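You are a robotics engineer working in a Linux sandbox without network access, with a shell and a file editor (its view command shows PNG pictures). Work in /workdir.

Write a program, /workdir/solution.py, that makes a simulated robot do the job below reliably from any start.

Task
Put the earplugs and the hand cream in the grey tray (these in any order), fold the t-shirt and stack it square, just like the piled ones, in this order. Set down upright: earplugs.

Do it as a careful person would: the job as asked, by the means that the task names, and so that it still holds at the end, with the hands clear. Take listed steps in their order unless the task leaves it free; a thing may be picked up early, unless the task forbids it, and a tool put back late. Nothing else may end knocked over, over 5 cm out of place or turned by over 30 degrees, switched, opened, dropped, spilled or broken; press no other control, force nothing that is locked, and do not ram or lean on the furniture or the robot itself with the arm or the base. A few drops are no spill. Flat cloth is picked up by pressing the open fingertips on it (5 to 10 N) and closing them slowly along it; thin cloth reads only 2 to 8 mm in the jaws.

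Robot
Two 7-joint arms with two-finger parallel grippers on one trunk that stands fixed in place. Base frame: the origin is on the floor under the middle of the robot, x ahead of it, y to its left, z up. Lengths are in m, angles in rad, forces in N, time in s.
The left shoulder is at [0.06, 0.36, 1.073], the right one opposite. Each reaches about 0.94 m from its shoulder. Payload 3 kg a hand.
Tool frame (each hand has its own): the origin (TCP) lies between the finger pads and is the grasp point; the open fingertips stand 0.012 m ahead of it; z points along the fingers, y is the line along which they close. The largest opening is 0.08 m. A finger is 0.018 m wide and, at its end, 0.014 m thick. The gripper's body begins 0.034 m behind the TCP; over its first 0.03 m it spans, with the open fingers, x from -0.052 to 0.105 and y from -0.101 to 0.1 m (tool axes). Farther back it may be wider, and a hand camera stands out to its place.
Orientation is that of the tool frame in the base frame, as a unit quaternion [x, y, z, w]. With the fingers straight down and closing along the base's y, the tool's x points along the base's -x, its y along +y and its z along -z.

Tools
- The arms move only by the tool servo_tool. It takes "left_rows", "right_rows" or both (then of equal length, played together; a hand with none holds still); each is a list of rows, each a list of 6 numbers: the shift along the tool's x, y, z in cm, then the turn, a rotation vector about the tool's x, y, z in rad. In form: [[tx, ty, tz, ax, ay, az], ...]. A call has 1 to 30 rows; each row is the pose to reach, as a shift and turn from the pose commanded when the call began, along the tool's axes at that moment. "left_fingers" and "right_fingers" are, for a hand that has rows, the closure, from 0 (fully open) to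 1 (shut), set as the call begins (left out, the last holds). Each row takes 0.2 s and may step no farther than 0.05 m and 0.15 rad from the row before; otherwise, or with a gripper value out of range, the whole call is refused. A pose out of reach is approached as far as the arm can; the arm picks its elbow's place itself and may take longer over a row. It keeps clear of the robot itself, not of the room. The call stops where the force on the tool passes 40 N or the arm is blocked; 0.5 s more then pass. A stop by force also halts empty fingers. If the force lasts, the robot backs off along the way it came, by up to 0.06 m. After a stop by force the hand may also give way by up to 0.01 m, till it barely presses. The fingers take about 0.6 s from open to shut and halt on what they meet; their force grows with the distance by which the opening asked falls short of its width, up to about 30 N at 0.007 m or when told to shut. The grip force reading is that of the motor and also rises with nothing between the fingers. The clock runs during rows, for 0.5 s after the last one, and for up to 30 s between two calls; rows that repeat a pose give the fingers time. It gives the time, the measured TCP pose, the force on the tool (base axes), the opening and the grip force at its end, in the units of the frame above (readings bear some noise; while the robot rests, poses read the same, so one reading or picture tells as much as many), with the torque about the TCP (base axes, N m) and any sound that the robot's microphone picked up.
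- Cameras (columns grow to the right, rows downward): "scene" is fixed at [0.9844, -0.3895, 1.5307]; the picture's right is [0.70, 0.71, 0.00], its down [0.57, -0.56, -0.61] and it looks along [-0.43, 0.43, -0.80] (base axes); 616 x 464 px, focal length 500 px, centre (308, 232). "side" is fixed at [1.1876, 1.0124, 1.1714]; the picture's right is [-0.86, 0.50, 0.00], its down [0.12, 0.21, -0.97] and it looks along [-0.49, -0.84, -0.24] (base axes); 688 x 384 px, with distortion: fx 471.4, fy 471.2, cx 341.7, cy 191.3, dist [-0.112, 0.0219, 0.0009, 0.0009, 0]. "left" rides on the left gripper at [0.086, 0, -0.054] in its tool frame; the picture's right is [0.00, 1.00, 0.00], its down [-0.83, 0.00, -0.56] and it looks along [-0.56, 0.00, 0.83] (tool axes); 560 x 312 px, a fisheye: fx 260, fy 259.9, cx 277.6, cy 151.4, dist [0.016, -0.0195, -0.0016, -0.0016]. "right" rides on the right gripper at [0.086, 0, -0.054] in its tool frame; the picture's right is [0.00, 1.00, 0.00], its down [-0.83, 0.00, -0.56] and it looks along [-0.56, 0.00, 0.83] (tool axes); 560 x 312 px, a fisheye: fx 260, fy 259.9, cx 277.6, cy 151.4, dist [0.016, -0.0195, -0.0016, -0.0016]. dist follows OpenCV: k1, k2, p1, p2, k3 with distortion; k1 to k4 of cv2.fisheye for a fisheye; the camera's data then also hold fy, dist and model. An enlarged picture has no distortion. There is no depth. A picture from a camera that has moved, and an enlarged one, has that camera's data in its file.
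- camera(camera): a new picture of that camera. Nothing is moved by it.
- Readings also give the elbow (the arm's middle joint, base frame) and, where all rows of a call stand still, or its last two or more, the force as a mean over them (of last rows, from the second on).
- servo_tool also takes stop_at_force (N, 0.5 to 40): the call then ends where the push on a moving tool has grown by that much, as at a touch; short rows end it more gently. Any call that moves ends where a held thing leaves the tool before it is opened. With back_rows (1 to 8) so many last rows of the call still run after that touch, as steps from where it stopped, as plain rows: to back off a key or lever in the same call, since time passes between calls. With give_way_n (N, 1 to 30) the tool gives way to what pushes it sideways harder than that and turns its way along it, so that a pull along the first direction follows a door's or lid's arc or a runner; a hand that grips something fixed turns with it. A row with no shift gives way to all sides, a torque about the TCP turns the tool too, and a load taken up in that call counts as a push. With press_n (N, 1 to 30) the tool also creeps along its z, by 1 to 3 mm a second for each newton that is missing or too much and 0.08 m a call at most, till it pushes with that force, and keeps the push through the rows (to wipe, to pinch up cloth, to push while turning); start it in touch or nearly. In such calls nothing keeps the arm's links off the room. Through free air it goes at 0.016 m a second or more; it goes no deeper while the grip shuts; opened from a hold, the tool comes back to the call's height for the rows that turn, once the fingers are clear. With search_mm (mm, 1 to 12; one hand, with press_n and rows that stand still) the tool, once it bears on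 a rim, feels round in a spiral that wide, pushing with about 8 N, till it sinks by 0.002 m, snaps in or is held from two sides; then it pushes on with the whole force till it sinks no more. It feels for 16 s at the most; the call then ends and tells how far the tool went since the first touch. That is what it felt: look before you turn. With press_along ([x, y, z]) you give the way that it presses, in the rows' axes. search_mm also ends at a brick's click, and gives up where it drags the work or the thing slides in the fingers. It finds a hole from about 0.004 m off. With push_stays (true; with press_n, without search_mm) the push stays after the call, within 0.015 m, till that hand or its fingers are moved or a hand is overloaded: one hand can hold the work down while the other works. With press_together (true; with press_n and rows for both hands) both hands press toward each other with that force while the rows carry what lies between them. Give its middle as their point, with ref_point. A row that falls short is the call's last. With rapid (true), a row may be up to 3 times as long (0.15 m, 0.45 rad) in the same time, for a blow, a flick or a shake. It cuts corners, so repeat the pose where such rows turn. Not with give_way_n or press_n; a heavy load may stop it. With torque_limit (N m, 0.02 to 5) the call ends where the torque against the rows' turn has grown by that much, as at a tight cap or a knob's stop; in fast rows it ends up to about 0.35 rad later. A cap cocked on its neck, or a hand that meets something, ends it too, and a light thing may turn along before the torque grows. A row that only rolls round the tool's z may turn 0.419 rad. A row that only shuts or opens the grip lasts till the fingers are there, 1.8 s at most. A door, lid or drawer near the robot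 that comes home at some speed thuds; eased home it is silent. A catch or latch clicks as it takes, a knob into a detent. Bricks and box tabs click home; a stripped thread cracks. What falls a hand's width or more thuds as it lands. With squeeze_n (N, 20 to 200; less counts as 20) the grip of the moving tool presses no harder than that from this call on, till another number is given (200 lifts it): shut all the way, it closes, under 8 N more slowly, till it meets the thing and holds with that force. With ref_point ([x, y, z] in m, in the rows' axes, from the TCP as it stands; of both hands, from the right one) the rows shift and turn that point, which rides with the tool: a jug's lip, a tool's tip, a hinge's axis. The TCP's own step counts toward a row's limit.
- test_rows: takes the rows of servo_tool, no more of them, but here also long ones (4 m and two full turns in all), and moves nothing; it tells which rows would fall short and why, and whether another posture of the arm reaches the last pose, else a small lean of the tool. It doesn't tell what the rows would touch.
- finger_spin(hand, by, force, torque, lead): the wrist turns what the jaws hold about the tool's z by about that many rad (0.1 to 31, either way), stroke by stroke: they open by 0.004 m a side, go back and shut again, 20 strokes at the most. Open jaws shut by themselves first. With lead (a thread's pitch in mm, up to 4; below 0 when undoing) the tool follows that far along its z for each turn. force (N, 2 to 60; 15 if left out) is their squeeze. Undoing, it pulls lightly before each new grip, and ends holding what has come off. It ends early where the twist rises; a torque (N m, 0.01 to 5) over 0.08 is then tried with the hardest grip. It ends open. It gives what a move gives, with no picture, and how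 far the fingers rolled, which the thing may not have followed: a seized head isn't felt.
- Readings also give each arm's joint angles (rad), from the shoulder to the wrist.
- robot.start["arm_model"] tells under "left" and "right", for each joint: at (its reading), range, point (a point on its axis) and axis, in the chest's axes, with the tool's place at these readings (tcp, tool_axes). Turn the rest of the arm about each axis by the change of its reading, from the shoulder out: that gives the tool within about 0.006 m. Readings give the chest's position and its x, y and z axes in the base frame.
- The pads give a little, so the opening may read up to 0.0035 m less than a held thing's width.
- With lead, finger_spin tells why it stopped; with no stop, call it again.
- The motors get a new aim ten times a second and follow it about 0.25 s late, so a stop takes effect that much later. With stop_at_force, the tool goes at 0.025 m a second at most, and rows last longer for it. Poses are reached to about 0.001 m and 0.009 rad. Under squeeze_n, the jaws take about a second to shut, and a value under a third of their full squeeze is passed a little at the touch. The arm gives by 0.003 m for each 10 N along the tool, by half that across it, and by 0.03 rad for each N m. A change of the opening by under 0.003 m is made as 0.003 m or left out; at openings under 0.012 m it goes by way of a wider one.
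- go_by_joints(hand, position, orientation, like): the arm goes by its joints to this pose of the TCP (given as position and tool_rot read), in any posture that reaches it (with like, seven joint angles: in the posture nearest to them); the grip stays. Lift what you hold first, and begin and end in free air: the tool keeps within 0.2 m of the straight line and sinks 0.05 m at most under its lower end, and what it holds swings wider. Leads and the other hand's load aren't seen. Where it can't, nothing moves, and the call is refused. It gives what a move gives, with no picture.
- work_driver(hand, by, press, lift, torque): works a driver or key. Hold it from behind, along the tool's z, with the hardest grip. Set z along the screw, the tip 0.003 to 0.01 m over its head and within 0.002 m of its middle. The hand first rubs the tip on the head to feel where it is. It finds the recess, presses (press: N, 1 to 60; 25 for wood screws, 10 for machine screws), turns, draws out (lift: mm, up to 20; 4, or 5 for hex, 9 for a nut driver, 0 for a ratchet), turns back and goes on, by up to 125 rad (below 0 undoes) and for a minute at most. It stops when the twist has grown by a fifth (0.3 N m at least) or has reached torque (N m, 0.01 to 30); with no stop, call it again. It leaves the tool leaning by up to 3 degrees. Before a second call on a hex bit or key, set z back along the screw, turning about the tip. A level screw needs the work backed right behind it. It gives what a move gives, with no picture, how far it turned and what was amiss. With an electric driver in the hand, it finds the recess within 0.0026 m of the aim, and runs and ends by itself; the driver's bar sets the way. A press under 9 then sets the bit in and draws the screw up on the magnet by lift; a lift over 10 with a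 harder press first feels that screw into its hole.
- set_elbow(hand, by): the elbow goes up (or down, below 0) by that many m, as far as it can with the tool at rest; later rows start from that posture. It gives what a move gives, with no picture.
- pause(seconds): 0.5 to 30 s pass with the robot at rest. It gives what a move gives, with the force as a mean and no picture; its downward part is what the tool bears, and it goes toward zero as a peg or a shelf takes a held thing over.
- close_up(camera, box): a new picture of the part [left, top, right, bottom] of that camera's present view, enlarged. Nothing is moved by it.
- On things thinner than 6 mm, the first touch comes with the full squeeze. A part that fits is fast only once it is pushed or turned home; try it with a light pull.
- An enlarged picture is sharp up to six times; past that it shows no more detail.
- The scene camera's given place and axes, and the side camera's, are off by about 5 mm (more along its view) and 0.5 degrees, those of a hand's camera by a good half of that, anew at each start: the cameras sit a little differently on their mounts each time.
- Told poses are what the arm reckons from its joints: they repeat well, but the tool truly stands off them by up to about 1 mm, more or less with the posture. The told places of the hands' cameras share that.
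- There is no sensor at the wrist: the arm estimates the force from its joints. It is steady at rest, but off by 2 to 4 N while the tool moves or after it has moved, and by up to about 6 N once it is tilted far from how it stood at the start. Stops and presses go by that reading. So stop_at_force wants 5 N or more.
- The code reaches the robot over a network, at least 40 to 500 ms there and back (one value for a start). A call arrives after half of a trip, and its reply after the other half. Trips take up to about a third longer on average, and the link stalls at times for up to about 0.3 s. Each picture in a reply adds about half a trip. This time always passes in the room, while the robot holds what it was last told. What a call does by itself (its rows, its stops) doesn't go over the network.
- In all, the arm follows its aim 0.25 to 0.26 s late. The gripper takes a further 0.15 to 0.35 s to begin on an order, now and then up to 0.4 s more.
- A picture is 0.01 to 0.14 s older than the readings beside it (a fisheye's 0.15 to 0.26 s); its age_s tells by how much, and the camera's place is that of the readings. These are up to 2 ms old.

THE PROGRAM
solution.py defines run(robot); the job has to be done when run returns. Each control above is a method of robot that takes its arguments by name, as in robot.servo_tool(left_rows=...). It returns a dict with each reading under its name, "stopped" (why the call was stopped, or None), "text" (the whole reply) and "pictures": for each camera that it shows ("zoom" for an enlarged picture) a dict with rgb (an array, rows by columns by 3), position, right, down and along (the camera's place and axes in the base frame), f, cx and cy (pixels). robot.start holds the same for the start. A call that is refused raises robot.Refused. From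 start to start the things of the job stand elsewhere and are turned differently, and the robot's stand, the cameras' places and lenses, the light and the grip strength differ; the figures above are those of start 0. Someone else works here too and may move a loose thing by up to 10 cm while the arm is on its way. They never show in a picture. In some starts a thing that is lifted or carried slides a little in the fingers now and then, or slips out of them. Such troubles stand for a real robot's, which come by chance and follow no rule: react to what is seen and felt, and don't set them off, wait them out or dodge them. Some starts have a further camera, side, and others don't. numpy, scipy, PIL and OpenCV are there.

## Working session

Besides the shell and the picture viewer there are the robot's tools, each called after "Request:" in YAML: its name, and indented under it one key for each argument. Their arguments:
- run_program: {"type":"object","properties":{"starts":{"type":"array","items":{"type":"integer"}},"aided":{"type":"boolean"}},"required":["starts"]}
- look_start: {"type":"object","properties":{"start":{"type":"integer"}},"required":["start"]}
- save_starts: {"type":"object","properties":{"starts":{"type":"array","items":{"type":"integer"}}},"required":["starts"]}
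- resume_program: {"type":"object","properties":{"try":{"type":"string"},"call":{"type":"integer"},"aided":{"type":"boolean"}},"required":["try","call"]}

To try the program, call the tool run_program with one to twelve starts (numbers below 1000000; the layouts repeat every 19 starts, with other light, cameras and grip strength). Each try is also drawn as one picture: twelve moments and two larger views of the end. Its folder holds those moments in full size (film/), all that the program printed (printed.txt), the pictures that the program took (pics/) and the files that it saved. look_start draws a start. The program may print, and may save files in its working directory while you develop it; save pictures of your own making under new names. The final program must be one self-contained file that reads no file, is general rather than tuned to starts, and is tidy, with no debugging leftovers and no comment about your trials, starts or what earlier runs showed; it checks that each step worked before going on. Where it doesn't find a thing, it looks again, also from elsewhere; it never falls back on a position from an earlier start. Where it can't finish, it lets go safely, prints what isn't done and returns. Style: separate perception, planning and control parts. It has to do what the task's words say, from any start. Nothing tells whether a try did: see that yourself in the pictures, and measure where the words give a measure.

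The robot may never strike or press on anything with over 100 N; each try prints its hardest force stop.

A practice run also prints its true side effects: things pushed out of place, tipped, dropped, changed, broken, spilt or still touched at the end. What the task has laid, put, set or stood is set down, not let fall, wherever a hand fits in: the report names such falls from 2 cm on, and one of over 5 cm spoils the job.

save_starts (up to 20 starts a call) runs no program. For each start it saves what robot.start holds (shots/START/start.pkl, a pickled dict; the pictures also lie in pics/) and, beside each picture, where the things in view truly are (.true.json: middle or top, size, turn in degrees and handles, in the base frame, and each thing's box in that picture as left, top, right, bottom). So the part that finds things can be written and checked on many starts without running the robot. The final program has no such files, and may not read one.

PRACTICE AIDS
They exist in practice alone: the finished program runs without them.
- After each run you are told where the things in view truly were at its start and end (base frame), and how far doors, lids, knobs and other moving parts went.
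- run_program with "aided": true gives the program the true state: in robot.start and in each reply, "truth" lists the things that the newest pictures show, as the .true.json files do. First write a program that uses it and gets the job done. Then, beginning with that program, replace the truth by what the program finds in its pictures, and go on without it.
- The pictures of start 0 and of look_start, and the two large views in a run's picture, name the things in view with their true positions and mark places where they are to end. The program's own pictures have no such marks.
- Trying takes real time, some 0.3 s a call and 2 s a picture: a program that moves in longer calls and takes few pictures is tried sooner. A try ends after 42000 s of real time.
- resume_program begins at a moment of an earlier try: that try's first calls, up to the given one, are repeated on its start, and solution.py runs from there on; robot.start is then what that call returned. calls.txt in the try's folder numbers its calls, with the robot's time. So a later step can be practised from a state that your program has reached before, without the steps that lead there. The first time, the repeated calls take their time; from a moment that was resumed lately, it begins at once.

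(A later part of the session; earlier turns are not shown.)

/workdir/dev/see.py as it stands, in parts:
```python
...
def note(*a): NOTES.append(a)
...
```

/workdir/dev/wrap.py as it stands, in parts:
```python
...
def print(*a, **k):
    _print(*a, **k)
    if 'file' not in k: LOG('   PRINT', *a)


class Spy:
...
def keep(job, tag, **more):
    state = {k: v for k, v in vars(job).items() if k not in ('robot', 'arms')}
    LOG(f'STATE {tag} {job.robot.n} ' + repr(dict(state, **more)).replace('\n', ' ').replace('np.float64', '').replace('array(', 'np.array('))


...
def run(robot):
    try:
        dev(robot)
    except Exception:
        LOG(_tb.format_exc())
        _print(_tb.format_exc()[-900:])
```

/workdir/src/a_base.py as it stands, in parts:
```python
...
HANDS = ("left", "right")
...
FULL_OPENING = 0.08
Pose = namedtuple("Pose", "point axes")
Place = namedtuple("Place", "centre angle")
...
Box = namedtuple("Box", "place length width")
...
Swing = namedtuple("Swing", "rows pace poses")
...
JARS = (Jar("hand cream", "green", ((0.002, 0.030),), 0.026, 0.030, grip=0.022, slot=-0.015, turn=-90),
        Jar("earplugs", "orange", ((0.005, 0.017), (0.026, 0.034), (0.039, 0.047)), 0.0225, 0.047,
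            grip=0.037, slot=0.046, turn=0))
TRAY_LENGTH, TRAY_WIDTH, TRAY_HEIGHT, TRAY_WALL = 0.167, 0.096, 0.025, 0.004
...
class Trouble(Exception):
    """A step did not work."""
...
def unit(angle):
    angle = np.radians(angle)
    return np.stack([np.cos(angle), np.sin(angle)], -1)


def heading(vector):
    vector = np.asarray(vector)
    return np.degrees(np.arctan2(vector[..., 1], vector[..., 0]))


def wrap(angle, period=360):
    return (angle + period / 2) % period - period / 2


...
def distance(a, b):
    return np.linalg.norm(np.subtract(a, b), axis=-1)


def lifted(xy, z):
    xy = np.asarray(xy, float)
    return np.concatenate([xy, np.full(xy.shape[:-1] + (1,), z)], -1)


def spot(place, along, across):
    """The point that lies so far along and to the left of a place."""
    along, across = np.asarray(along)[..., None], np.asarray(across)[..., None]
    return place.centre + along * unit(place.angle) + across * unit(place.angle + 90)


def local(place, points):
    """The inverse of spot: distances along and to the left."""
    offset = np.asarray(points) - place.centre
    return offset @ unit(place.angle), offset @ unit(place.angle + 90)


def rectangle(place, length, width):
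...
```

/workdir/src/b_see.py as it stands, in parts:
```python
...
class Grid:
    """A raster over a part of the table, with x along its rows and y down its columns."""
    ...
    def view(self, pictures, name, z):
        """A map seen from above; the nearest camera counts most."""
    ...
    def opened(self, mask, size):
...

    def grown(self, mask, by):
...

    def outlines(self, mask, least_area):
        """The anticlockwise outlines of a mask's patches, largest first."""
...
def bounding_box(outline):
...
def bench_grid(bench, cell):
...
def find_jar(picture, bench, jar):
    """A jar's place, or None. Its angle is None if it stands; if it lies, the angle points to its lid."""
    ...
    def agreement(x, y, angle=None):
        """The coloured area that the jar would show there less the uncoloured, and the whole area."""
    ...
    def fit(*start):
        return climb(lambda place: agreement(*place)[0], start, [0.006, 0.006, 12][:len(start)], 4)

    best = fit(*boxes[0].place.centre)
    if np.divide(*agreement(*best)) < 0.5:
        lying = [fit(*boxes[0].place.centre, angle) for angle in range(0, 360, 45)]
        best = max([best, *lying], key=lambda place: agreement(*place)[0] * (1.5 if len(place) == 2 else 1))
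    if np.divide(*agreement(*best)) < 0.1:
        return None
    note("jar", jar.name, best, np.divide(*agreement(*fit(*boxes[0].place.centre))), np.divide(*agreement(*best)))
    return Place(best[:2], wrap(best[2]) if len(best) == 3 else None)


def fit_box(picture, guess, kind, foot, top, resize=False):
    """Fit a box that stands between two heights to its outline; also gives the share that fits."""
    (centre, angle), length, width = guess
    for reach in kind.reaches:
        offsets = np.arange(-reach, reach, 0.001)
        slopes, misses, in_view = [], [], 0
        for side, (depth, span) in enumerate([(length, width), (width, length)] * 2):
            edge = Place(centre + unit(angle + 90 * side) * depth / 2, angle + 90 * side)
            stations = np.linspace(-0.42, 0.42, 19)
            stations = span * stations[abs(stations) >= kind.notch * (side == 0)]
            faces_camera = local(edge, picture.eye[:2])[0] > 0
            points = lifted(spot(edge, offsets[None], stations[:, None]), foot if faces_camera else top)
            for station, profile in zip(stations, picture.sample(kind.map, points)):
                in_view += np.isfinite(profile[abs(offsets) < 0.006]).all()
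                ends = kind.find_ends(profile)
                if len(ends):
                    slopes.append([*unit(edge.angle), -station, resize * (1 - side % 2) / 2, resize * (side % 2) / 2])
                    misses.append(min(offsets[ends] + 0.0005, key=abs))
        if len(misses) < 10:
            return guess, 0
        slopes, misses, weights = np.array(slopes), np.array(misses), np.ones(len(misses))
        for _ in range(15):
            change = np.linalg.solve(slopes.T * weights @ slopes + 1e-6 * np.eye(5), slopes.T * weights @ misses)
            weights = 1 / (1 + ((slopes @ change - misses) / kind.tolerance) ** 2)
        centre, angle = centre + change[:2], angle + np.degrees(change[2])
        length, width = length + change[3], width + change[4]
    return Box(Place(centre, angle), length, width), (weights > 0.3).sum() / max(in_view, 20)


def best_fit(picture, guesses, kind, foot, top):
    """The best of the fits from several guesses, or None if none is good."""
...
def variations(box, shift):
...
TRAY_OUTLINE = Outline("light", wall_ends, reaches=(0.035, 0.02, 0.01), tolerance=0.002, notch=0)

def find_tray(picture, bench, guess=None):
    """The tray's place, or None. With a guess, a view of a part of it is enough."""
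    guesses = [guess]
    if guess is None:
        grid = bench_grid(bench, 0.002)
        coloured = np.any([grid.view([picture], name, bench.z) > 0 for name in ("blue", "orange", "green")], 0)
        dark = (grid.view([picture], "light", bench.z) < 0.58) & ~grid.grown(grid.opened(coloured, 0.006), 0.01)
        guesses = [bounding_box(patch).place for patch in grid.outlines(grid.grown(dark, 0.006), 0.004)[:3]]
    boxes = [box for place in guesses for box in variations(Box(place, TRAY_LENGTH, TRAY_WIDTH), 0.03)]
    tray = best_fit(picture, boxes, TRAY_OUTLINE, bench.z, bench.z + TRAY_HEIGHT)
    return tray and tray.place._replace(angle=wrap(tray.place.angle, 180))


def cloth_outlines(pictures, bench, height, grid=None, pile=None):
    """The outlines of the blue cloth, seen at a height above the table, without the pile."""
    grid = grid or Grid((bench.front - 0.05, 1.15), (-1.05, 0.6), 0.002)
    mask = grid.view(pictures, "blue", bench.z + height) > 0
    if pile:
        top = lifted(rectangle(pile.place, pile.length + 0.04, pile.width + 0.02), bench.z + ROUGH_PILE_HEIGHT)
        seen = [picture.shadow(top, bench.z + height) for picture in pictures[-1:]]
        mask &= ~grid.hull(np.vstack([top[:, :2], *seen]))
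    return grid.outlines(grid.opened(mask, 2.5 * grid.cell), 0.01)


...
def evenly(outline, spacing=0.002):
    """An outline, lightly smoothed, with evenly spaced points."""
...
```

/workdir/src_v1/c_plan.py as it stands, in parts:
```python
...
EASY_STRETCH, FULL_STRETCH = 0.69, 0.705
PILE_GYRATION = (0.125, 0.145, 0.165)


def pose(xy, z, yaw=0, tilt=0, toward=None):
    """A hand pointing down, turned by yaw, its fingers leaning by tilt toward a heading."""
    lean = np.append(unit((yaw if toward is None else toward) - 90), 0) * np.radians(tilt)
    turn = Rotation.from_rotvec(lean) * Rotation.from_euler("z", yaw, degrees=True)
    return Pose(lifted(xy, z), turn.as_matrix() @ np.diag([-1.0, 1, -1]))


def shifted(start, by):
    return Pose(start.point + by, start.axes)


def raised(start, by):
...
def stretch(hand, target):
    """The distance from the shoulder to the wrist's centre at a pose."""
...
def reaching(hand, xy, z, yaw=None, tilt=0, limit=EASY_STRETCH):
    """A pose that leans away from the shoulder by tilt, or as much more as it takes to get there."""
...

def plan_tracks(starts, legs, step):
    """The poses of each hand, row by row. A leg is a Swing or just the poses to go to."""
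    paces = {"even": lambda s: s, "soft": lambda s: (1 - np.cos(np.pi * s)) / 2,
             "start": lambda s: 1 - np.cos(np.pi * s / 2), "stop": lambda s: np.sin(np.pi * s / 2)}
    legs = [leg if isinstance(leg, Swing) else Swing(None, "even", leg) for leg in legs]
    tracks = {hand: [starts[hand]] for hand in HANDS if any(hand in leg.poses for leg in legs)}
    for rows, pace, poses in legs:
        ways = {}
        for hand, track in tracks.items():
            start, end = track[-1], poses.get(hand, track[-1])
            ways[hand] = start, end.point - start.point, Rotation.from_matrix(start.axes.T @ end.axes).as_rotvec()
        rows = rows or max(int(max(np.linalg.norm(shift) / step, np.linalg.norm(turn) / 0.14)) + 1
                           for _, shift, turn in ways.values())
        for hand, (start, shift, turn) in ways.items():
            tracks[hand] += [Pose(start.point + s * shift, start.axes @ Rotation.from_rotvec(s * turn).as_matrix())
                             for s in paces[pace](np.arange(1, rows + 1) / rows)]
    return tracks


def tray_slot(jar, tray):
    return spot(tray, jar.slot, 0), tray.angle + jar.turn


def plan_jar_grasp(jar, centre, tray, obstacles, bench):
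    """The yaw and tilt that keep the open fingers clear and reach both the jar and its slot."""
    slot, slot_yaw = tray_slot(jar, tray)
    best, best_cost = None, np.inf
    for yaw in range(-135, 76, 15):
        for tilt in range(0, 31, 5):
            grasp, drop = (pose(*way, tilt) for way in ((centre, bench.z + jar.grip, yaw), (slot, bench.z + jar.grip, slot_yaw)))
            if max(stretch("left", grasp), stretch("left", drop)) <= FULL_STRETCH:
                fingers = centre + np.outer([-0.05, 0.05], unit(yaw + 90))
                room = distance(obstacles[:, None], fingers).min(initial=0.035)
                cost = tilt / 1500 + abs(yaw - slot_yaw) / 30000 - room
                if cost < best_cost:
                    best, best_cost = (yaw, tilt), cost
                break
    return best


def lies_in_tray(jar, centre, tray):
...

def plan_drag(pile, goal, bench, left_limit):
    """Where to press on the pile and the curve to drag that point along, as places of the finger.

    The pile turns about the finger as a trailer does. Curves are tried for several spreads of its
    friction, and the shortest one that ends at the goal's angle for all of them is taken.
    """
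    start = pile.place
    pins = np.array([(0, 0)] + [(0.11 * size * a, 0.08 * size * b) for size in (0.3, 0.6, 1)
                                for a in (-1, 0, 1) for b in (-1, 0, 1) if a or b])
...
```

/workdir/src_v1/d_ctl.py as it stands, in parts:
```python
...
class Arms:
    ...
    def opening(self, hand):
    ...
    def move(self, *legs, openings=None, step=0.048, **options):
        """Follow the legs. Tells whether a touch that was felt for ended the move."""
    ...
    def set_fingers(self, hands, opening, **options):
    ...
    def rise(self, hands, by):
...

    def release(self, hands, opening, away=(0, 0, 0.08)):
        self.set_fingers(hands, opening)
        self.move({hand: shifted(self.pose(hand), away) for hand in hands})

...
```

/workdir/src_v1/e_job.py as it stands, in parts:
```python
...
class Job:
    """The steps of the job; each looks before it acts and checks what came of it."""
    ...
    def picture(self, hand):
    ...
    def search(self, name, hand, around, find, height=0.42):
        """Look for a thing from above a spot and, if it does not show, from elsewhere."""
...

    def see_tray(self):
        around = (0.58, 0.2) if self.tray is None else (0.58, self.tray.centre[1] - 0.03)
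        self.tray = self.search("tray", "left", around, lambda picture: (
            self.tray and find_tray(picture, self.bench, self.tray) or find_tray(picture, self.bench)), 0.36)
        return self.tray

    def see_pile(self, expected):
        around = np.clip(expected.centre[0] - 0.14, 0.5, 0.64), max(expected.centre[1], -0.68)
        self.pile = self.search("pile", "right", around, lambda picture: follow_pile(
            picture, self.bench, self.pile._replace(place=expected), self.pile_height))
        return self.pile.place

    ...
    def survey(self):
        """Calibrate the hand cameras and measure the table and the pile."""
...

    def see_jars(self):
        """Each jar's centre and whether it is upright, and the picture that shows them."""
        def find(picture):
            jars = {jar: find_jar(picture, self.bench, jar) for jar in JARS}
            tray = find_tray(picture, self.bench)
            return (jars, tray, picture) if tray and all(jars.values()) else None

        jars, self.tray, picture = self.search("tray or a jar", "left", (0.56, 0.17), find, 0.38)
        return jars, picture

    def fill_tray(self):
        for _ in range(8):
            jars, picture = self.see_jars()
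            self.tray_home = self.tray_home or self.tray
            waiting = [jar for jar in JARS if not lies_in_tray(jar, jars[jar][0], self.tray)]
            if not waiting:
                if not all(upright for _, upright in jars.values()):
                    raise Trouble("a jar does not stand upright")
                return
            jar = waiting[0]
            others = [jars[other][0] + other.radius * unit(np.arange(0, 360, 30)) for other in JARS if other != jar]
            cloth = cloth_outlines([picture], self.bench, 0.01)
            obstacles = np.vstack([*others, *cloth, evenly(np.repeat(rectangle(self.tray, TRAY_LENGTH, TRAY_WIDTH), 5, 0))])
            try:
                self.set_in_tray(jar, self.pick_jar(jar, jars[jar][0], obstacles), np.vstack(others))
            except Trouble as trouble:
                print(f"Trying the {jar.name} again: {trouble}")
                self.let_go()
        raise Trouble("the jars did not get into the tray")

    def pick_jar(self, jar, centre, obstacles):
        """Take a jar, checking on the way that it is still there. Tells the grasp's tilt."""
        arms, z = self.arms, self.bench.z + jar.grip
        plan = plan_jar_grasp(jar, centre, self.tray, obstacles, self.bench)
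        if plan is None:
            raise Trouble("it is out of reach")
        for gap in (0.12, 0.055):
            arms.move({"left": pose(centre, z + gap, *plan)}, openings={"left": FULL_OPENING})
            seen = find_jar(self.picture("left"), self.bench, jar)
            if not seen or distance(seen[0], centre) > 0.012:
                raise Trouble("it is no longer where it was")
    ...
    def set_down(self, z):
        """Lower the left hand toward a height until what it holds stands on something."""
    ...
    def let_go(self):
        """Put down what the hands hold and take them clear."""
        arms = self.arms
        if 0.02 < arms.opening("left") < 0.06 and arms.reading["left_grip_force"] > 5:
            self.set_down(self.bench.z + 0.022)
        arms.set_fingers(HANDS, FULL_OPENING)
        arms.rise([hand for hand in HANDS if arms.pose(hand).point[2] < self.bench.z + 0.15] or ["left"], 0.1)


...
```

```bash
cd /workdir && python3 - <<'EOF'
b=open('src/b_see.py').read()
i=b.index('def find_tray('); j=b.index('def cloth_outlines(')
b=b[:i]+'''def find_tray(picture, bench):
    """The tray's place, or None."""
    grid = bench_grid(bench, 0.002)
    coloured = np.any([grid.view([picture], name, bench.z) > 0 for name in ("blue", "orange", "green")], 0)
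    dark = (grid.view([picture], "light", bench.z) < 0.58) & ~grid.grown(grid.opened(coloured, 0.006), 0.01)
    guesses = [guess for patch in grid.outlines(grid.grown(dark, 0.006), 0.004)[:3]
               for guess in variations(Box(bounding_box(patch).place, TRAY_LENGTH, TRAY_WIDTH), 0.03)]
    tray = best_fit(picture, guesses, TRAY_OUTLINE, bench.z, bench.z + TRAY_HEIGHT)
    return tray and tray.place._replace(angle=wrap(tray.place.angle, 180))


'''+b[j:]
b=b.replace("if len(misses) < 10:","if len(misses) < 18:").replace("max(in_view, 20)","max(in_view, 32)")
b=b.replace('''    note("jar", jar.name, best, np.divide(*agreement(*fit(*boxes[0].place.centre))), np.divide(*agreement(*best)))\n''','''    note("jar", jar.name, best, np.divide(*agreement(*best)))\n''')
open('src/b_see.py','w').write(b)

c=open('src/c_plan.py').read()
i=c.index('def pose('); j=c.index('def shifted(')
c=c[:i]+'''def tool_axes(angles):
    """The axes of a hand from its lean about x and y and its yaw, in radians."""
    turn = Rotation.from_rotvec([*angles[:2], 0]) * Rotation.from_euler("z", angles[2])
    return turn.as_matrix() @ np.diag([-1.0, 1, -1])


def tool_angles(hand, axes):
    """The inverse of tool_axes, with the yaw counted the way round that this wrist can turn."""
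    lean = np.arccos(np.clip(-axes[2, 2], -1, 1)) * unit(heading(axes[:, 2]) - 90)
    yaw = heading(tool_axes([*lean, 0]).T @ axes[:, 0] * [1, -1, 1])
    return np.append(lean, np.radians(wrap(yaw - MIDDLE_YAW[hand]) + MIDDLE_YAW[hand]))


def pose(xy, z, yaw=0, tilt=0, toward=None):
    """A hand pointing down, turned by yaw, its fingers leaning by tilt toward a heading."""
    lean = tilt * unit((yaw if toward is None else toward) - 90)
    return Pose(lifted(xy, z), tool_axes(np.radians([*lean, yaw])))


'''+c[j:]
c=c.replace("PILE_GYRATION =","MIDDLE_YAW = {\"left\": -55, \"right\": 55}\nPILE_GYRATION =")
i=c.index('def plan_tracks('); j=c.index('def plan_drag(')
c=c[:i]+'''def plan_tracks(starts, legs, step):
    """The poses of each hand, row by row. A leg is a Swing or just the poses to go to."""
    paces = {"even": lambda s: s, "soft": lambda s: (1 - np.cos(np.pi * s)) / 2,
             "start": lambda s: 1 - np.cos(np.pi * s / 2), "stop": lambda s: np.sin(np.pi * s / 2)}
    legs = [leg if isinstance(leg, Swing) else Swing(None, "even", leg) for leg in legs]
    tracks = {hand: [starts[hand]] for hand in HANDS if any(hand in leg.poses for leg in legs)}
    for rows, pace, poses in legs:
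        ends = {hand: np.array([[*point, *tool_angles(hand, axes)] for point, axes in (track[-1], poses.get(hand, track[-1]))])
                for hand, track in tracks.items()}
        rows = rows or 1 + int(max(max(distance(a[:3], b[:3]) / step, distance(a[3:], b[3:]) / 0.14) for a, b in ends.values()))
        for hand, (start, end) in ends.items():
            way = start + np.outer(paces[pace](np.arange(1, rows + 1) / rows), end - start)
            tracks[hand] += [Pose(row[:3], tool_axes(row[3:])) for row in way]
    return tracks


def in_tray(jar, centre, tray):
    along, across = local(tray, centre)
    return abs(along) < TRAY_LENGTH / 2 - jar.radius + 0.01 and abs(across) < TRAY_WIDTH / 2 - jar.radius + 0.01


def plan_slot(jar, tray, other, other_centre):
    """The place in the tray where a jar and the fingers fit, with the hand's yaw as its angle."""
    along, across = Grid((-0.052, 0.053), (-0.016, 0.017), 0.002).points.reshape(-1, 2).T
    fingers = 0.02 if jar.turn else 0
    other_along, other_across = local(tray, other_centre)
    room = np.min([TRAY_LENGTH / 2 - TRAY_WALL - abs(along) - jar.radius - fingers,
                   TRAY_WIDTH / 2 - TRAY_WALL - abs(across) - jar.radius,
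                   np.hypot((abs(along - other_along) - fingers).clip(0), across - other_across) - jar.radius - other.radius], 0)
    best = np.argmax(room.clip(None, 0.011) - 0.02 * np.hypot(along - jar.slot, across))
    return Place(spot(tray, along[best], across[best]), tray.angle + jar.turn)


def plan_jar_move(centre, slot, z, obstacles):
    """The poses to take a standing jar and to set it down, with the open fingers well clear."""
    best, best_cost = None, np.inf
    for yaw in range(-135, 76, 15):
        for tilt in range(0, 31, 5):
            poses = pose(centre, z, yaw, tilt), pose(slot.centre, z, slot.angle, tilt)
            if max(stretch("left", target) for target in poses) <= FULL_STRETCH:
                fingers = centre + np.outer([-0.05, 0.05], unit(yaw + 90))
                room = distance(obstacles[:, None], fingers).min(initial=0.035)
                cost = tilt / 1500 + abs(yaw - slot.angle) / 30000 - room
                if cost < best_cost:
                    best, best_cost = poses, cost
                break
    return best


def plan_tray_hold(tray, jars):
    """The point of a long wall, as distances along and across the tray, that is clear of the jars."""
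    def cost(point):
        inner_finger = spot(tray, point[0], point[1] / 2)
        room = min(distance(inner_finger, place.centre) - jar.radius for jar, place in jars.items())
        return 0.02 * (point[0] - point[1]) - min(room, 0.02)

    return min(((along, side * (TRAY_WIDTH - TRAY_WALL) / 2) for along in np.linspace(-0.062, 0.02, 9) for side in (1, -1)), key=cost)


'''+c[j:]
open('src/c_plan.py','w').write(c)

e=open('src/e_job.py').read()
i=e.index('    def see_tray('); j=e.index('    def see_pile(')
e=e[:i]+e[j:]
i=e.index('    def see_jars('); j=e.index('    # Pile')
e=e[:i]+'''    def see_jars(self):
        """Look for the tray and the jars. Tells the jars' places and the cloth's outlines."""
        def find(picture):
            jars = {jar: find_jar(picture, self.bench, jar) for jar in JARS}
            tray = find_tray(picture, self.bench)
            return (jars, tray, picture) if tray and all(jars.values()) else None

        y = max(self.bench.left - 0.33, self.tray.centre[1] - 0.05 if self.tray else 0)
        jars, self.tray, picture = self.search("tray or a jar", "left", (0.62, y), find, 0.36)
        return jars, cloth_outlines([picture], self.bench, 0.01)

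    def fill_tray(self):
        """Handle one jar at a time, looking anew each time, until both stand in the tray."""
        for _ in range(12):
            jars, cloth = self.see_jars()
            waiting = [jar for jar, place in jars.items() if place.angle is not None or not in_tray(jar, place.centre, self.tray)]
            if not waiting:
                return
            jar = waiting[0]
            try:
                if jars[jar].angle is None:
                    self.put_in_tray(jar, jars, cloth)
                else:
                    self.stand_up(jar, jars[jar])
            except Trouble as trouble:
                print(f"Looking for the {jar.name} again: {trouble}")
                self.let_go()
        raise Trouble("the jars did not get into the tray")

    def pick(self, jar, place, grasp, opening=FULL_OPENING):
        """Take a jar, checking on the way that it is still there. Tells where it was taken."""
        arms = self.arms
        for gap in (0.12, 0.055):
            arms.move({"left": raised(grasp, gap)}, openings={"left": opening})
            seen = find_jar(self.picture("left"), self.bench, jar)
            if not seen or distance(seen.centre, place.centre) > 0.012 or (seen.angle is None) != (place.angle is None):
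                raise Trouble("it is no longer where it was")
            grasp, place = shifted(grasp, np.append(seen.centre - place.centre, 0)), seen
        arms.move({"left": raised(grasp, 0.035)})
        if not arms.lower("left", grasp.point[2]):
            raise Trouble("the fingers met something")
        arms.set_fingers(["left"], 0, squeeze_n=25)
        if arms.opening("left") < 0.025:
            raise Trouble("the grasp missed")
        return grasp

    def put_in_tray(self, jar, jars, cloth):
        """Carry a standing jar over the tray's wall and set it down; if that fails, take it back."""
        arms, other = self.arms, next(other for other in JARS if other != jar)
        slot = plan_slot(jar, self.tray, other, jars[other].centre)
        walls = evenly(np.repeat(rectangle(self.tray, TRAY_LENGTH, TRAY_WIDTH), 5, 0))
        obstacles = np.vstack([jars[other].centre + other.radius * unit(np.arange(0, 360, 30)), walls, *cloth])
        plan = plan_jar_move(jars[jar].centre, slot, self.bench.z + jar.grip, obstacles)
        if plan is None:
            raise Trouble("it is out of reach")
        grasp, goal = self.pick(jar, jars[jar], plan[0]), plan[1]
        passes_other = distance(np.linspace(grasp.point[:2], slot.centre, 20), jars[other].centre).min() < 0.075
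        lift = max(TRAY_HEIGHT, other.height * passes_other) + 0.014
        for start, end in ((grasp, goal), (goal, grasp)):
            arms.move({"left": raised(start, lift)}, {"left": raised(end, lift)}, step=0.035)
            if arms.lower("left", end.point[2], slack=0.016):
                break
        arms.release(["left"], arms.opening("left") + 0.012, (0, 0, 0.1))

    def stand_up(self, jar, place):
        """Take a fallen jar by its ends to a bare corner; once it lies there, turn it onto its foot."""
        arms, z = self.arms, self.bench.z + jar.radius
        corner = np.array([self.bench.front + 0.1, self.bench.left - 0.1])
        if distance(place.centre, corner) > 0.06 or abs(place.angle) > 25:
            yaw = wrap(place.angle + 135, 180) - 45
            grasp = self.pick(jar, place, reaching("left", place.centre, z + 0.016, yaw), jar.height + 0.02)
            goal = pose(corner, z + 0.011, wrap(yaw - place.angle))
            arms.move({"left": raised(grasp, 0.045)}, {"left": raised(goal, 0.05)}, {"left": raised(goal, 0.02)}, step=0.035)
            away = (0, 0, 0.1)
        else:
            offset = jar.height / 2 - 0.013
            grasp = self.pick(jar, place, pose(spot(place, offset, 0), z, place.angle + 180))
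            goal = pose(corner, self.bench.z + jar.height - 0.014, 180, 66, 0)
            arms.move({"left": raised(grasp, 0.03)}, {"left": raised(goal, 0.022)})
            away = -0.06 * goal.axes[:, 2]
        arms.lower("left", goal.point[2])
        arms.release(["left"], arms.opening("left") + 0.02, away)
        arms.rise(["left"], 0.1)

    def slide_tray(self, goal):
        """Slide the tray by one of its walls."""
        arms = self.arms
        for attempt in range(5):
            jars, _ = self.see_jars()
            if distance(self.tray.centre, goal.centre) < 0.02 and abs(self.tray.angle - goal.angle) < 10:
                return
            point = plan_tray_hold(self.tray, jars)
            hold, target = (pose(spot(tray, *point), self.bench.z + 0.021, tray.angle) for tray in (self.tray, goal))
            arms.move({"left": raised(hold, 0.1)}, {"left": raised(hold, 0.04)}, openings={"left": 0.028})
            if arms.lower("left", hold.point[2]):
                arms.set_fingers(["left"], 0, squeeze_n=20)
                arms.move({"left": raised(target, arms.pose("left").point[2] - target.point[2])}, step=0.02)
                self.tray = goal
            arms.release(["left"], 0.025, (0, 0, 0.1))
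        raise Trouble("the tray could not be slid")

    def clear_tray_away(self):
        self.tray_home = self.tray
        self.slide_tray(Place(np.array([np.clip(self.tray.centre[0], 0.66, 0.76), min(self.bench.left - 0.06, 0.47)]), 0))

'''+e[j:]
e=e.replace("self.set_down(self.bench.z + 0.022)",'arms.lower("left", self.bench.z + 0.022)')
open('src/e_job.py','w').write(e)
d=open('src/d_ctl.py').read()
d=d.replace('''    def release(self''','''    def lower(self, hand, z, slack=0.008):
        """Go straight down to a height or a touch. Tells whether the hand came that near to the height."""
        for force in (5, 9):
            here = self.pose(hand)
            self.move({hand: raised(here, z - here.point[2])}, step=0.005, stop_at_force=force)
            if self.pose(hand).point[2] < z + slack:
                return True
        return False

    def release(self''')
open('src/d_ctl.py','w').write(d)
EOF
cat > dev/r_tip.py <<'EOF'
TRUTH = ('tray', 'earpl', 'cream')
def dev(robot):
    # practice: lay the earplugs on their side (on the table or in the tray), then let the program recover
    job = Job(Spy(robot)); arms = job.arms
    job.survey(); keep(job, 'survey')
    jar = JARS[1]
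    rng = np.random.default_rng(int(abs(robot.start['left_position'][0]) * 1e4))
    jars, cloth = job.see_jars()
    job.put_in_tray(JARS[0], jars, cloth)
    jars, cloth = job.see_jars()
    g = job.pick(jar, jars[jar], pose(jars[jar].centre, job.bench.z + 0.037, -30))
    intray = rng.random() < 0.5
    yaw = rng.uniform(-200, 60)
    xy = spot(job.tray, 0.048, 0) if intray else np.array([0.64, job.tray.centre[1] - 0.14])
    if intray: yaw = job.tray.angle + rng.choice([-180, -90, -140])
    note('tip', intray, yaw)
    arms.move({'left': raised(g, 0.08)}, {'left': pose(xy, job.bench.z + 0.12, yaw)}, {'left': pose(xy, job.bench.z + 0.1, yaw, 66, yaw + 180)},
              {'left': pose(xy, job.bench.z + (0.07 if intray else 0.06), yaw, 66, yaw + 180)})
    arms.release(['left'], 0.075, (0, 0, 0.1))
    job.fill_tray(); keep(job, 'filled')
    job.clear_tray_away(); keep(job, 'away')
    job.slide_tray(job.tray_home)
EOF
./build.sh r_tip; cat > /tmp/t.py <<'EOF'
exec(open('/workdir/dev/see.py').read()); exec(open('/workdir/src/c_plan.py').read())
for a in ((0,0,0),(30,20,100),(-200,66,0),(110,30,-30)):
    p=pose((0,0),0,*a); print(a,np.degrees(tool_angles('left',p.axes)),abs(tool_axes(tool_angles('right',p.axes))-p.axes).max())
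EOF
python3 /tmp/t.py
```

```text
1242 solution.py
(0, 0, 0) [ 0. -0.  0.] 0.0
(30, 20, 100) [19.696  3.473 30.   ] 4.996003610813204e-16
(-200, 66, 0) [   0.  -66. -200.] 2.220446049250313e-16
(110, 30, -30) [-15.    -25.981 110.   ] 2.7755575615628914e-16
```

```bash
cd /workdir && tail -22 solution.py | head -8 && ls runs | tail -3
```

```text
TRUTH = ('tray', 'earpl', 'cream')
def dev(robot):
    # practice: lay the earplugs on their side (on the table or in the tray), then let the program recover
    job = Job(Spy(robot)); arms = job.arms
    job.survey(); keep(job, 'survey')
    jar = JARS[1]
    rng = np.random.default_rng(int(abs(robot.start['left_position'][0]) * 1e4))
    jars, cloth = job.see_jars()
030_start4
030_start8
030_start9
```

Request:
run_program:
  starts: [20,22,27,28,32,23]
  aided: true

```text
start 20: the program ran to its end; ended at 216 s after 118 calls; force stops 0; side effects: none; picture: runs/031_start20/film.png
truly, at the start (base frame, m): earplugs middle [0.695, 0.133, 0.763], turned 73.0 degrees; grey tray top [0.749, 0.291, 0.744], turned -111.0 degrees; hand cream middle [0.826, 0.143, 0.755], turned -92.0 degrees; work t-shirt middle [0.79, -0.191, 0.757], its own corners (two of the hem, then the upper outer ends) [[0.758, -0.338, 0.742], [0.78, -0.332, 0.741], [0.596, -0.131, 0.741], [0.687, -0.224, 0.746]], the middle of its top edge [0.854, 0.062, 0.746], 32% lying open; grey tray middle [0.749, 0.291, 0.752], turned -111.0 degrees
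truly, at the end (base frame, m): earplugs middle [0.639, 0.492, 0.761], turned 93.0 degrees; grey tray top [0.749, 0.291, 0.744], turned -111.0 degrees; hand cream middle [0.723, 0.29, 0.759], turned -113.0 degrees; work t-shirt middle [0.79, -0.191, 0.757], its own corners (two of the hem, then the upper outer ends) [[0.758, -0.338, 0.742], [0.78, -0.332, 0.741], [0.596, -0.131, 0.741], [0.687, -0.224, 0.746]], the middle of its top edge [0.854, 0.062, 0.746], 32% lying open; grey tray middle [0.749, 0.291, 0.752], turned -111.0 degrees
Looking for the earplugs again: it is no longer where it was
Looking for the earplugs again: it is no longer where it was
Looking for the earplugs again: it is no longer where it was
Looking for the earplugs again: it is no longer where it was
Looking for the earplugs again: it is no longer where it was
Looking for the earplugs again: it is no longer where it was
Looking for the earplugs again: it is no longer where it was
Looking for the earplugs again: it is no longer where it was
Looking for the earplugs again: it is no longer where it was
Looking for the earplugs again: it is no longer where it was
Looking for the earplugs again: it is no longer where it was
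Traceback (most recent call last):
  File "solution.py", line 1217, in run
    dev(robot)
    ~~~^^^^^^^
  File "solution.py", line 1240, in dev
    job.fill_tray(); keep(job, 'filled')
    ~~~~~~~~~~~~~^^
  File "solution.py", line 861, in fill_tray
    raise Trouble("the jars did not get into the tray")
<run_path>.Trouble: the jars did not get into the tray

start 22: the program ran to its end; ended at 62 s after 45 calls; force stops 0; side effects: none; picture: runs/031_start22/film.png
truly, at the start (base frame, m): earplugs middle [0.603, -0.047, 0.763], turned -114.0 degrees; grey tray top [0.799, 0.187, 0.744], turned -117.0 degrees; hand cream middle [0.71, 0.01, 0.755], turned 18.0 degrees; work t-shirt middle [0.79, -0.291, 0.757], its own corners (two of the hem, then the upper outer ends) [[0.758, -0.438, 0.742], [0.78, -0.432, 0.741], [0.596, -0.231, 0.741], [0.687, -0.324, 0.746]], the middle of its top edge [0.854, -0.038, 0.746], 32% lying open; grey tray middle [0.799, 0.187, 0.752], turned -117.0 degrees
truly, at the end (base frame, m): earplugs middle [0.622, 0.012, 0.763], turned 142.0 degrees; grey tray top [0.799, 0.187, 0.744], turned -117.0 degrees; hand cream middle [0.779, 0.193, 0.759], turned -38.0 degrees; work t-shirt middle [0.79, -0.291, 0.757], its own corners (two of the hem, then the upper outer ends) [[0.758, -0.438, 0.742], [0.78, -0.432, 0.741], [0.596, -0.231, 0.741], [0.687, -0.324, 0.746]], the middle of its top edge [0.854, -0.038, 0.746], 32% lying open; grey tray middle [0.799, 0.187, 0.752], turned -117.0 degrees
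Traceback (most recent call last):
  File "solution.py", line 1217, in run
    dev(robot)
    ~~~^^^^^^^
  File "solution.py", line 1240, in dev
    job.fill_tray(); keep(job, 'filled')
    ~~~~~~~~~~~~~^^
  File "solution.py", line 848, in fill_tray
    jars, cloth = self.see_jars()
                  ~~~~~~~~~~~~~^^
  File "solution.py", line 842, in see_jars
    jars, self.tray, picture = self.search("tray or a jar", "left", (0.62, y), find, 0.36)
                               ~~~~~~~~~~~^^^^^^^^^^^^^^^^^^^^^^^^^^^^^^^^^^^^^^^^^^^^^^^^
  File "solution.py", line 798, in search
    raise Trouble(f"the {name} was not found")
<run_path>.Trouble: the tray or a jar was not found

start 27: the program ran to its end; ended at 65 s after 37 calls; force stops 0; side effects: ear plugs is still touched; picture: runs/031_start27/film.png
truly, at the start (base frame, m): earplugs middle [0.728, 0.065, 0.763], turned 14.0 degrees; grey tray top [0.764, 0.245, 0.744], turned -97.0 degrees; hand cream middle [0.634, 0.041, 0.755], turned 178.0 degrees; work t-shirt middle [0.79, -0.241, 0.757], its own corners (two of the hem, then the upper outer ends) [[0.758, -0.388, 0.742], [0.78, -0.382, 0.741], [0.596, -0.181, 0.741], [0.687, -0.274, 0.746]], the middle of its top edge [0.854, 0.012, 0.746], 32% lying open; grey tray middle [0.764, 0.245, 0.752], turned -97.0 degrees
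truly, at the end (base frame, m): earplugs middle [0.63, 0.108, 0.836], turned 36.0 degrees; grey tray top [0.764, 0.245, 0.744], turned -97.0 degrees; hand cream middle [0.744, 0.247, 0.759], turned -174.0 degrees; work t-shirt middle [0.79, -0.241, 0.757], its own corners (two of the hem, then the upper outer ends) [[0.758, -0.388, 0.742], [0.78, -0.382, 0.741], [0.596, -0.181, 0.741], [0.687, -0.274, 0.746]], the middle of its top edge [0.854, 0.012, 0.746], 32% lying open; grey tray middle [0.764, 0.245, 0.752], turned -97.0 degrees
Traceback (most recent call last):
  File "solution.py", line 1217, in run
    dev(robot)
    ~~~^^^^^^^
  File "solution.py", line 1237, in dev
    arms.move({'left': raised(g, 0.08)}, {'left': pose(xy, job.bench.z + 0.12, yaw)}, {'left': pose(xy, job.bench.z + 0.1, yaw, 66, yaw + 180)},
    ~~~~~~~~~^^^^^^^^^^^^^^^^^^^^^^^^^^^^^^^^^^^^^^^^^^^^^^^^^^^^^^^^^^^^^^^^^^^^^^^^^^^^^^^^^^^^^^^^^^^^^^^^^^^^^^^^^^^^^^^^^^^^^^^^^^^^^^^^^^^
  File "solution.py", line 710, in move
    raise Trouble(f"the {hand} hand did not get where it should")
<run_path>.Trouble: the left hand did not get where it should

start 28: the program ran to its end; ended at 224 s after 117 calls; force stops 0; side effects: none; picture: runs/031_start28/film.png
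truly, at the start (base frame, m): earplugs middle [0.639, -0.041, 0.763], turned 42.0 degrees; grey tray top [0.81, 0.223, 0.744], turned -118.0 degrees; hand cream middle [0.771, 0.092, 0.755], turned -168.0 degrees; work t-shirt middle [0.79, -0.291, 0.757], its own corners (two of the hem, then the upper outer ends) [[0.758, -0.438, 0.742], [0.78, -0.432, 0.741], [0.596, -0.231, 0.741], [0.687, -0.324, 0.746]], the middle of its top edge [0.854, -0.038, 0.746], 32% lying open; grey tray middle [0.81, 0.223, 0.752], turned -118.0 degrees
truly, at the end (base frame, m): earplugs middle [0.842, 0.194, 0.767], turned 101.0 degrees; grey tray top [0.809, 0.216, 0.744], turned -117.0 degrees; hand cream middle [0.787, 0.222, 0.759], turned -166.0 degrees; work t-shirt middle [0.79, -0.291, 0.757], its own corners (two of the hem, then the upper outer ends) [[0.758, -0.438, 0.742], [0.78, -0.432, 0.741], [0.596, -0.231, 0.741], [0.687, -0.324, 0.746]], the middle of its top edge [0.854, -0.038, 0.746], 32% lying open; grey tray middle [0.809, 0.216, 0.752], turned -117.0 degrees
Looking for the earplugs again: a move was stopped: stopped in row 4 (left hand): the held thing left the tool; the commanded pose is now the measured one

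start 32: the program ran to its end; ended at 50 s after 38 calls; force stops 0; side effects: ear plugs is still touched; picture: runs/031_start32/film.png
truly, at the start (base frame, m): earplugs middle [0.586, 0.101, 0.763], turned -82.0 degrees; grey tray top [0.814, 0.237, 0.744], turned -72.0 degrees; hand cream middle [0.797, 0.098, 0.755], turned 12.0 degrees; work t-shirt middle [0.79, -0.241, 0.757], its own corners (two of the hem, then the upper outer ends) [[0.758, -0.388, 0.742], [0.78, -0.382, 0.741], [0.596, -0.181, 0.741], [0.687, -0.274, 0.746]], the middle of its top edge [0.854, 0.012, 0.746], 32% lying open
truly, at the end (base frame, m): earplugs middle [0.627, 0.097, 0.836], turned -55.0 degrees; grey tray top [0.814, 0.237, 0.744], turned -72.0 degrees; hand cream middle [0.793, 0.229, 0.759], turned 15.0 degrees; work t-shirt middle [0.79, -0.241, 0.757], its own corners (two of the hem, then the upper outer ends) [[0.758, -0.388, 0.742], [0.78, -0.382, 0.741], [0.596, -0.181, 0.741], [0.687, -0.274, 0.746]], the middle of its top edge [0.854, 0.012, 0.746], 32% lying open; grey tray middle [0.814, 0.237, 0.752], turned -72.0 degrees
Traceback (most recent call last):
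  File "solution.py", line 1217, in run
    dev(robot)
    ~~~^^^^^^^
  File "solution.py", line 1237, in dev
    arms.move({'left': raised(g, 0.08)}, {'left': pose(xy, job.bench.z + 0.12, yaw)}, {'left': pose(xy, job.bench.z + 0.1, yaw, 66, yaw + 180)},
    ~~~~~~~~~^^^^^^^^^^^^^^^^^^^^^^^^^^^^^^^^^^^^^^^^^^^^^^^^^^^^^^^^^^^^^^^^^^^^^^^^^^^^^^^^^^^^^^^^^^^^^^^^^^^^^^^^^^^^^^^^^^^^^^^^^^^^^^^^^^^
  File "solution.py", line 710, in move
    raise Trouble(f"the {hand} hand did not get where it should")
<run_path>.Trouble: the left hand did not get where it should

start 23: the program ran to its end; ended at 198 s after 105 calls; force stops 0; side effects: none; picture: runs/031_start23/film.png
truly, at the start (base frame, m): earplugs middle [0.665, 0.151, 0.763], turned -108.0 degrees; grey tray top [0.677, 0.341, 0.744], turned -81.0 degrees; hand cream middle [0.786, 0.206, 0.755], turned -165.0 degrees; work t-shirt middle [0.79, -0.141, 0.757], its own corners (two of the hem, then the upper outer ends) [[0.758, -0.288, 0.742], [0.78, -0.282, 0.741], [0.596, -0.081, 0.741], [0.687, -0.174, 0.746]], the middle of its top edge [0.854, 0.112, 0.746], 32% lying open
truly, at the end (base frame, m): earplugs middle [0.717, 0.343, 0.767], turned -56.0 degrees; grey tray top [0.677, 0.338, 0.744], turned -81.0 degrees; hand cream middle [0.657, 0.334, 0.759], turned -171.0 degrees; work t-shirt middle [0.79, -0.141, 0.757], its own corners (two of the hem, then the upper outer ends) [[0.758, -0.288, 0.742], [0.78, -0.282, 0.741], [0.596, -0.081, 0.741], [0.687, -0.174, 0.746]], the middle of its top edge [0.854, 0.112, 0.746], 32% lying open; grey tray middle [0.677, 0.338, 0.752], turned -81.0 degrees
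```

```bash
cd /workdir && sed -i 's/_print(_tb.format_exc()\[-900:\])/_print(_tb.format_exc().strip().split("\\n")[-1])/' dev/wrap.py && grep -v "T hem\|T grey\|T hand\|jar hand" runs/031_start20/log.txt | sed -n '/# tip/,$p' | cut -c1-130 | sed -n 5,48p; echo; grep -v "T hem\|T grey\|T hand\|jar hand" runs/031_start22/log.txt | sed -n '/# tip/,$p' | cut -c1-130 | head -16; python3 - <<'EOF'
import glob,cv2,numpy as np
fs=sorted(glob.glob('/workdir/runs/031_start20/pics/*left.png'))[-4:]+sorted(glob.glob('/workdir/runs/031_start22/pics/*left.png'))[-3:-1]
I=[cv2.imread(f) for f in fs]; cv2.imwrite('/workdir/v/m.png',np.vstack([np.hstack(I[:3]),np.hstack(I[3:])]))
EOF
```

```text
[39] search<see_jars<fill_tray 17 t=60.0 w=68541 | l 0.621,0.262,1.108 F2,1,-0 o80.0 g0
[40] search<see_jars<fill_tray left t=None w=68542
      T earplugs 0.796,0.296,0.765 None
   # jar earplugs [  0.794   0.291 246.   ] 0.6299
[41] pick<stand_up<fill_tray 6 t=62.6 w=68544 | l 0.793,0.290,0.906 F2,1,1 o68.0 g0
[42] pick<stand_up<fill_tray left t=None w=68544
      T earplugs 0.796,0.296,0.765 None
   # jar earplugs [  0.799   0.295 249.   ] 0.5667
[43] pick<stand_up<fill_tray 2 t=63.8 w=68545 | l 0.798,0.296,0.842 F-0,-1,2 o68.0 g0
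[44] pick<stand_up<fill_tray left t=None w=68545
      T earplugs 0.796,0.296,0.765 None
   # jar earplugs [  0.797   0.297 252.   ] 0.6236
[45] pick<stand_up<fill_tray 1 t=64.8 w=68546 | l 0.797,0.298,0.822 F1,1,1 o68.0 g0
[46] lower<pick<stand_up 8 t=67.0 w=68547 | l 0.797,0.298,0.787 F-1,2,3 o68.0 g0
[47] set_fingers<pick<stand_up 1 t=68.7 w=68549 | l 0.797,0.297,0.788 F0,2,1 o46.5 g22
[48] stand_up<fill_tray<dev 18 t=73.0 w=68553 | l 0.639,0.493,0.802 F1,0,-0 o46.5 g22
[49] lower<stand_up<fill_tray 5 t=75.0 w=68554 | l 0.639,0.493,0.784 F2,-0,1 o46.5 g22 STOP stopped in row 5 (left hand): the forc
[50] set_fingers<release<stand_up 1 t=76.0 w=68555 | l 0.638,0.492,0.784 F1,1,3 o66.7 g0
[51] release<stand_up<fill_tray 3 t=77.2 w=68556 | l 0.638,0.493,0.884 F0,0,-2 o66.7 g0
[52] rise<stand_up<fill_tray 3 t=78.3 w=68556 | l 0.638,0.494,0.984 F1,1,1 o66.7 g0
[53] search<see_jars<fill_tray 12 t=81.3 w=68558 | l 0.620,0.261,1.110 F-1,2,-1 o79.6 g0
[54] search<see_jars<fill_tray left t=None w=68559
      T earplugs 0.639,0.492,0.761 None
   # jar earplugs [0.633 0.48  6.   ] 0.4884
[55] pick<stand_up<fill_tray 22 t=86.7 w=68562 | l 0.643,0.481,0.890 F1,-1,-0 o79.6 g0
[56] pick<stand_up<fill_tray left t=None w=68562
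      T earplugs 0.639,0.492,0.761 None
   # jar earplugs [0.645 0.491 3.   ] 0.5351
   PRINT Looking for the earplugs again: it is no longer where it was
[57] set_fingers<let_go<fill_tray 1 t=87.8 w=68563 | l 0.643,0.482,0.890 F-0,-1,-2 o79.6 g0 | r 0.620,-0.581,1.208 F1,0,2 o80.0 g0
[58] rise<let_go<fill_tray 3 t=88.9 w=68564 | l 0.643,0.481,0.990 F2,-1,-1 o79.6 g0
[59] search<see_jars<fill_tray 22 t=94.0 w=68566 | l 0.620,0.261,1.109 F-1,1,-0 o79.6 g0
[60] search<see_jars<fill_tray left t=None w=68567
      T earplugs 0.639,0.492,0.761 None
   # jar earplugs [0.634 0.481 3.   ] 0.49
[61] pick<stand_up<fill_tray 23 t=99.7 w=68570 | l 0.644,0.481,0.891 F0,-0,1 o79.6 g0
[62] pick<stand_up<fill_tray left t=None w=68571
      T earplugs 0.639,0.492,0.761 None
   # jar earplugs [0.644 0.492 1.5  ] 0.5644
   PRINT Looking for the earplugs again: it is no longer where it was
[63] set_fingers<let_go<fill_tray 1 t=100.7 w=68572 | l 0.644,0.481,0.890 F0,-1,1 o79.6 g0 | r 0.620,-0.581,1.208 F0,-1,1 o80.0 g0
[64] rise<let_go<fill_tray 3 t=101.9 w=68572 | l 0.643,0.481,0.990 F3,-0,1 o79.6 g0
[65] search<see_jars<fill_tray 23 t=107.2 w=68575 | l 0.619,0.262,1.109 F1,1,0 o79.6 g0
[66] search<see_jars<fill_tray left t=None w=68576

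   # tip False -120.7401
[37] dev<<module><_run_code 24 t=51.5 w=68534 | l 0.640,0.043,0.800 F0,1,-2 o44.8 g25
[38] set_fingers<release<dev 1 t=52.7 w=68535 | l 0.640,0.043,0.800 F1,1,-2 o74.8 g0
[39] release<dev<<module> 3 t=53.9 w=68535 | l 0.640,0.043,0.900 F-1,1,-2 o74.8 g0
[40] search<see_jars<fill_tray 18 t=58.1 w=68538 | l 0.619,0.165,1.100 F0,0,-1 o79.8 g0
[41] search<see_jars<fill_tray left t=None w=68538
      T earplugs 0.622,0.012,0.763 None
[42] search<see_jars<fill_tray 3 t=59.5 w=68539 | l 0.670,0.066,1.101 F-1,2,0 o79.8 g0
[43] search<see_jars<fill_tray left t=None w=68540
      T earplugs 0.622,0.012,0.763 None
[44] search<see_jars<fill_tray 5 t=61.4 w=68541 | l 0.591,0.267,1.098 F0,0,-1 o79.8 g0
[45] search<see_jars<fill_tray left t=None w=68541
      T earplugs 0.622,0.012,0.763 None
Traceback (most recent call last):
  File "solution.py", line 1217, in run
    dev(robot)
```

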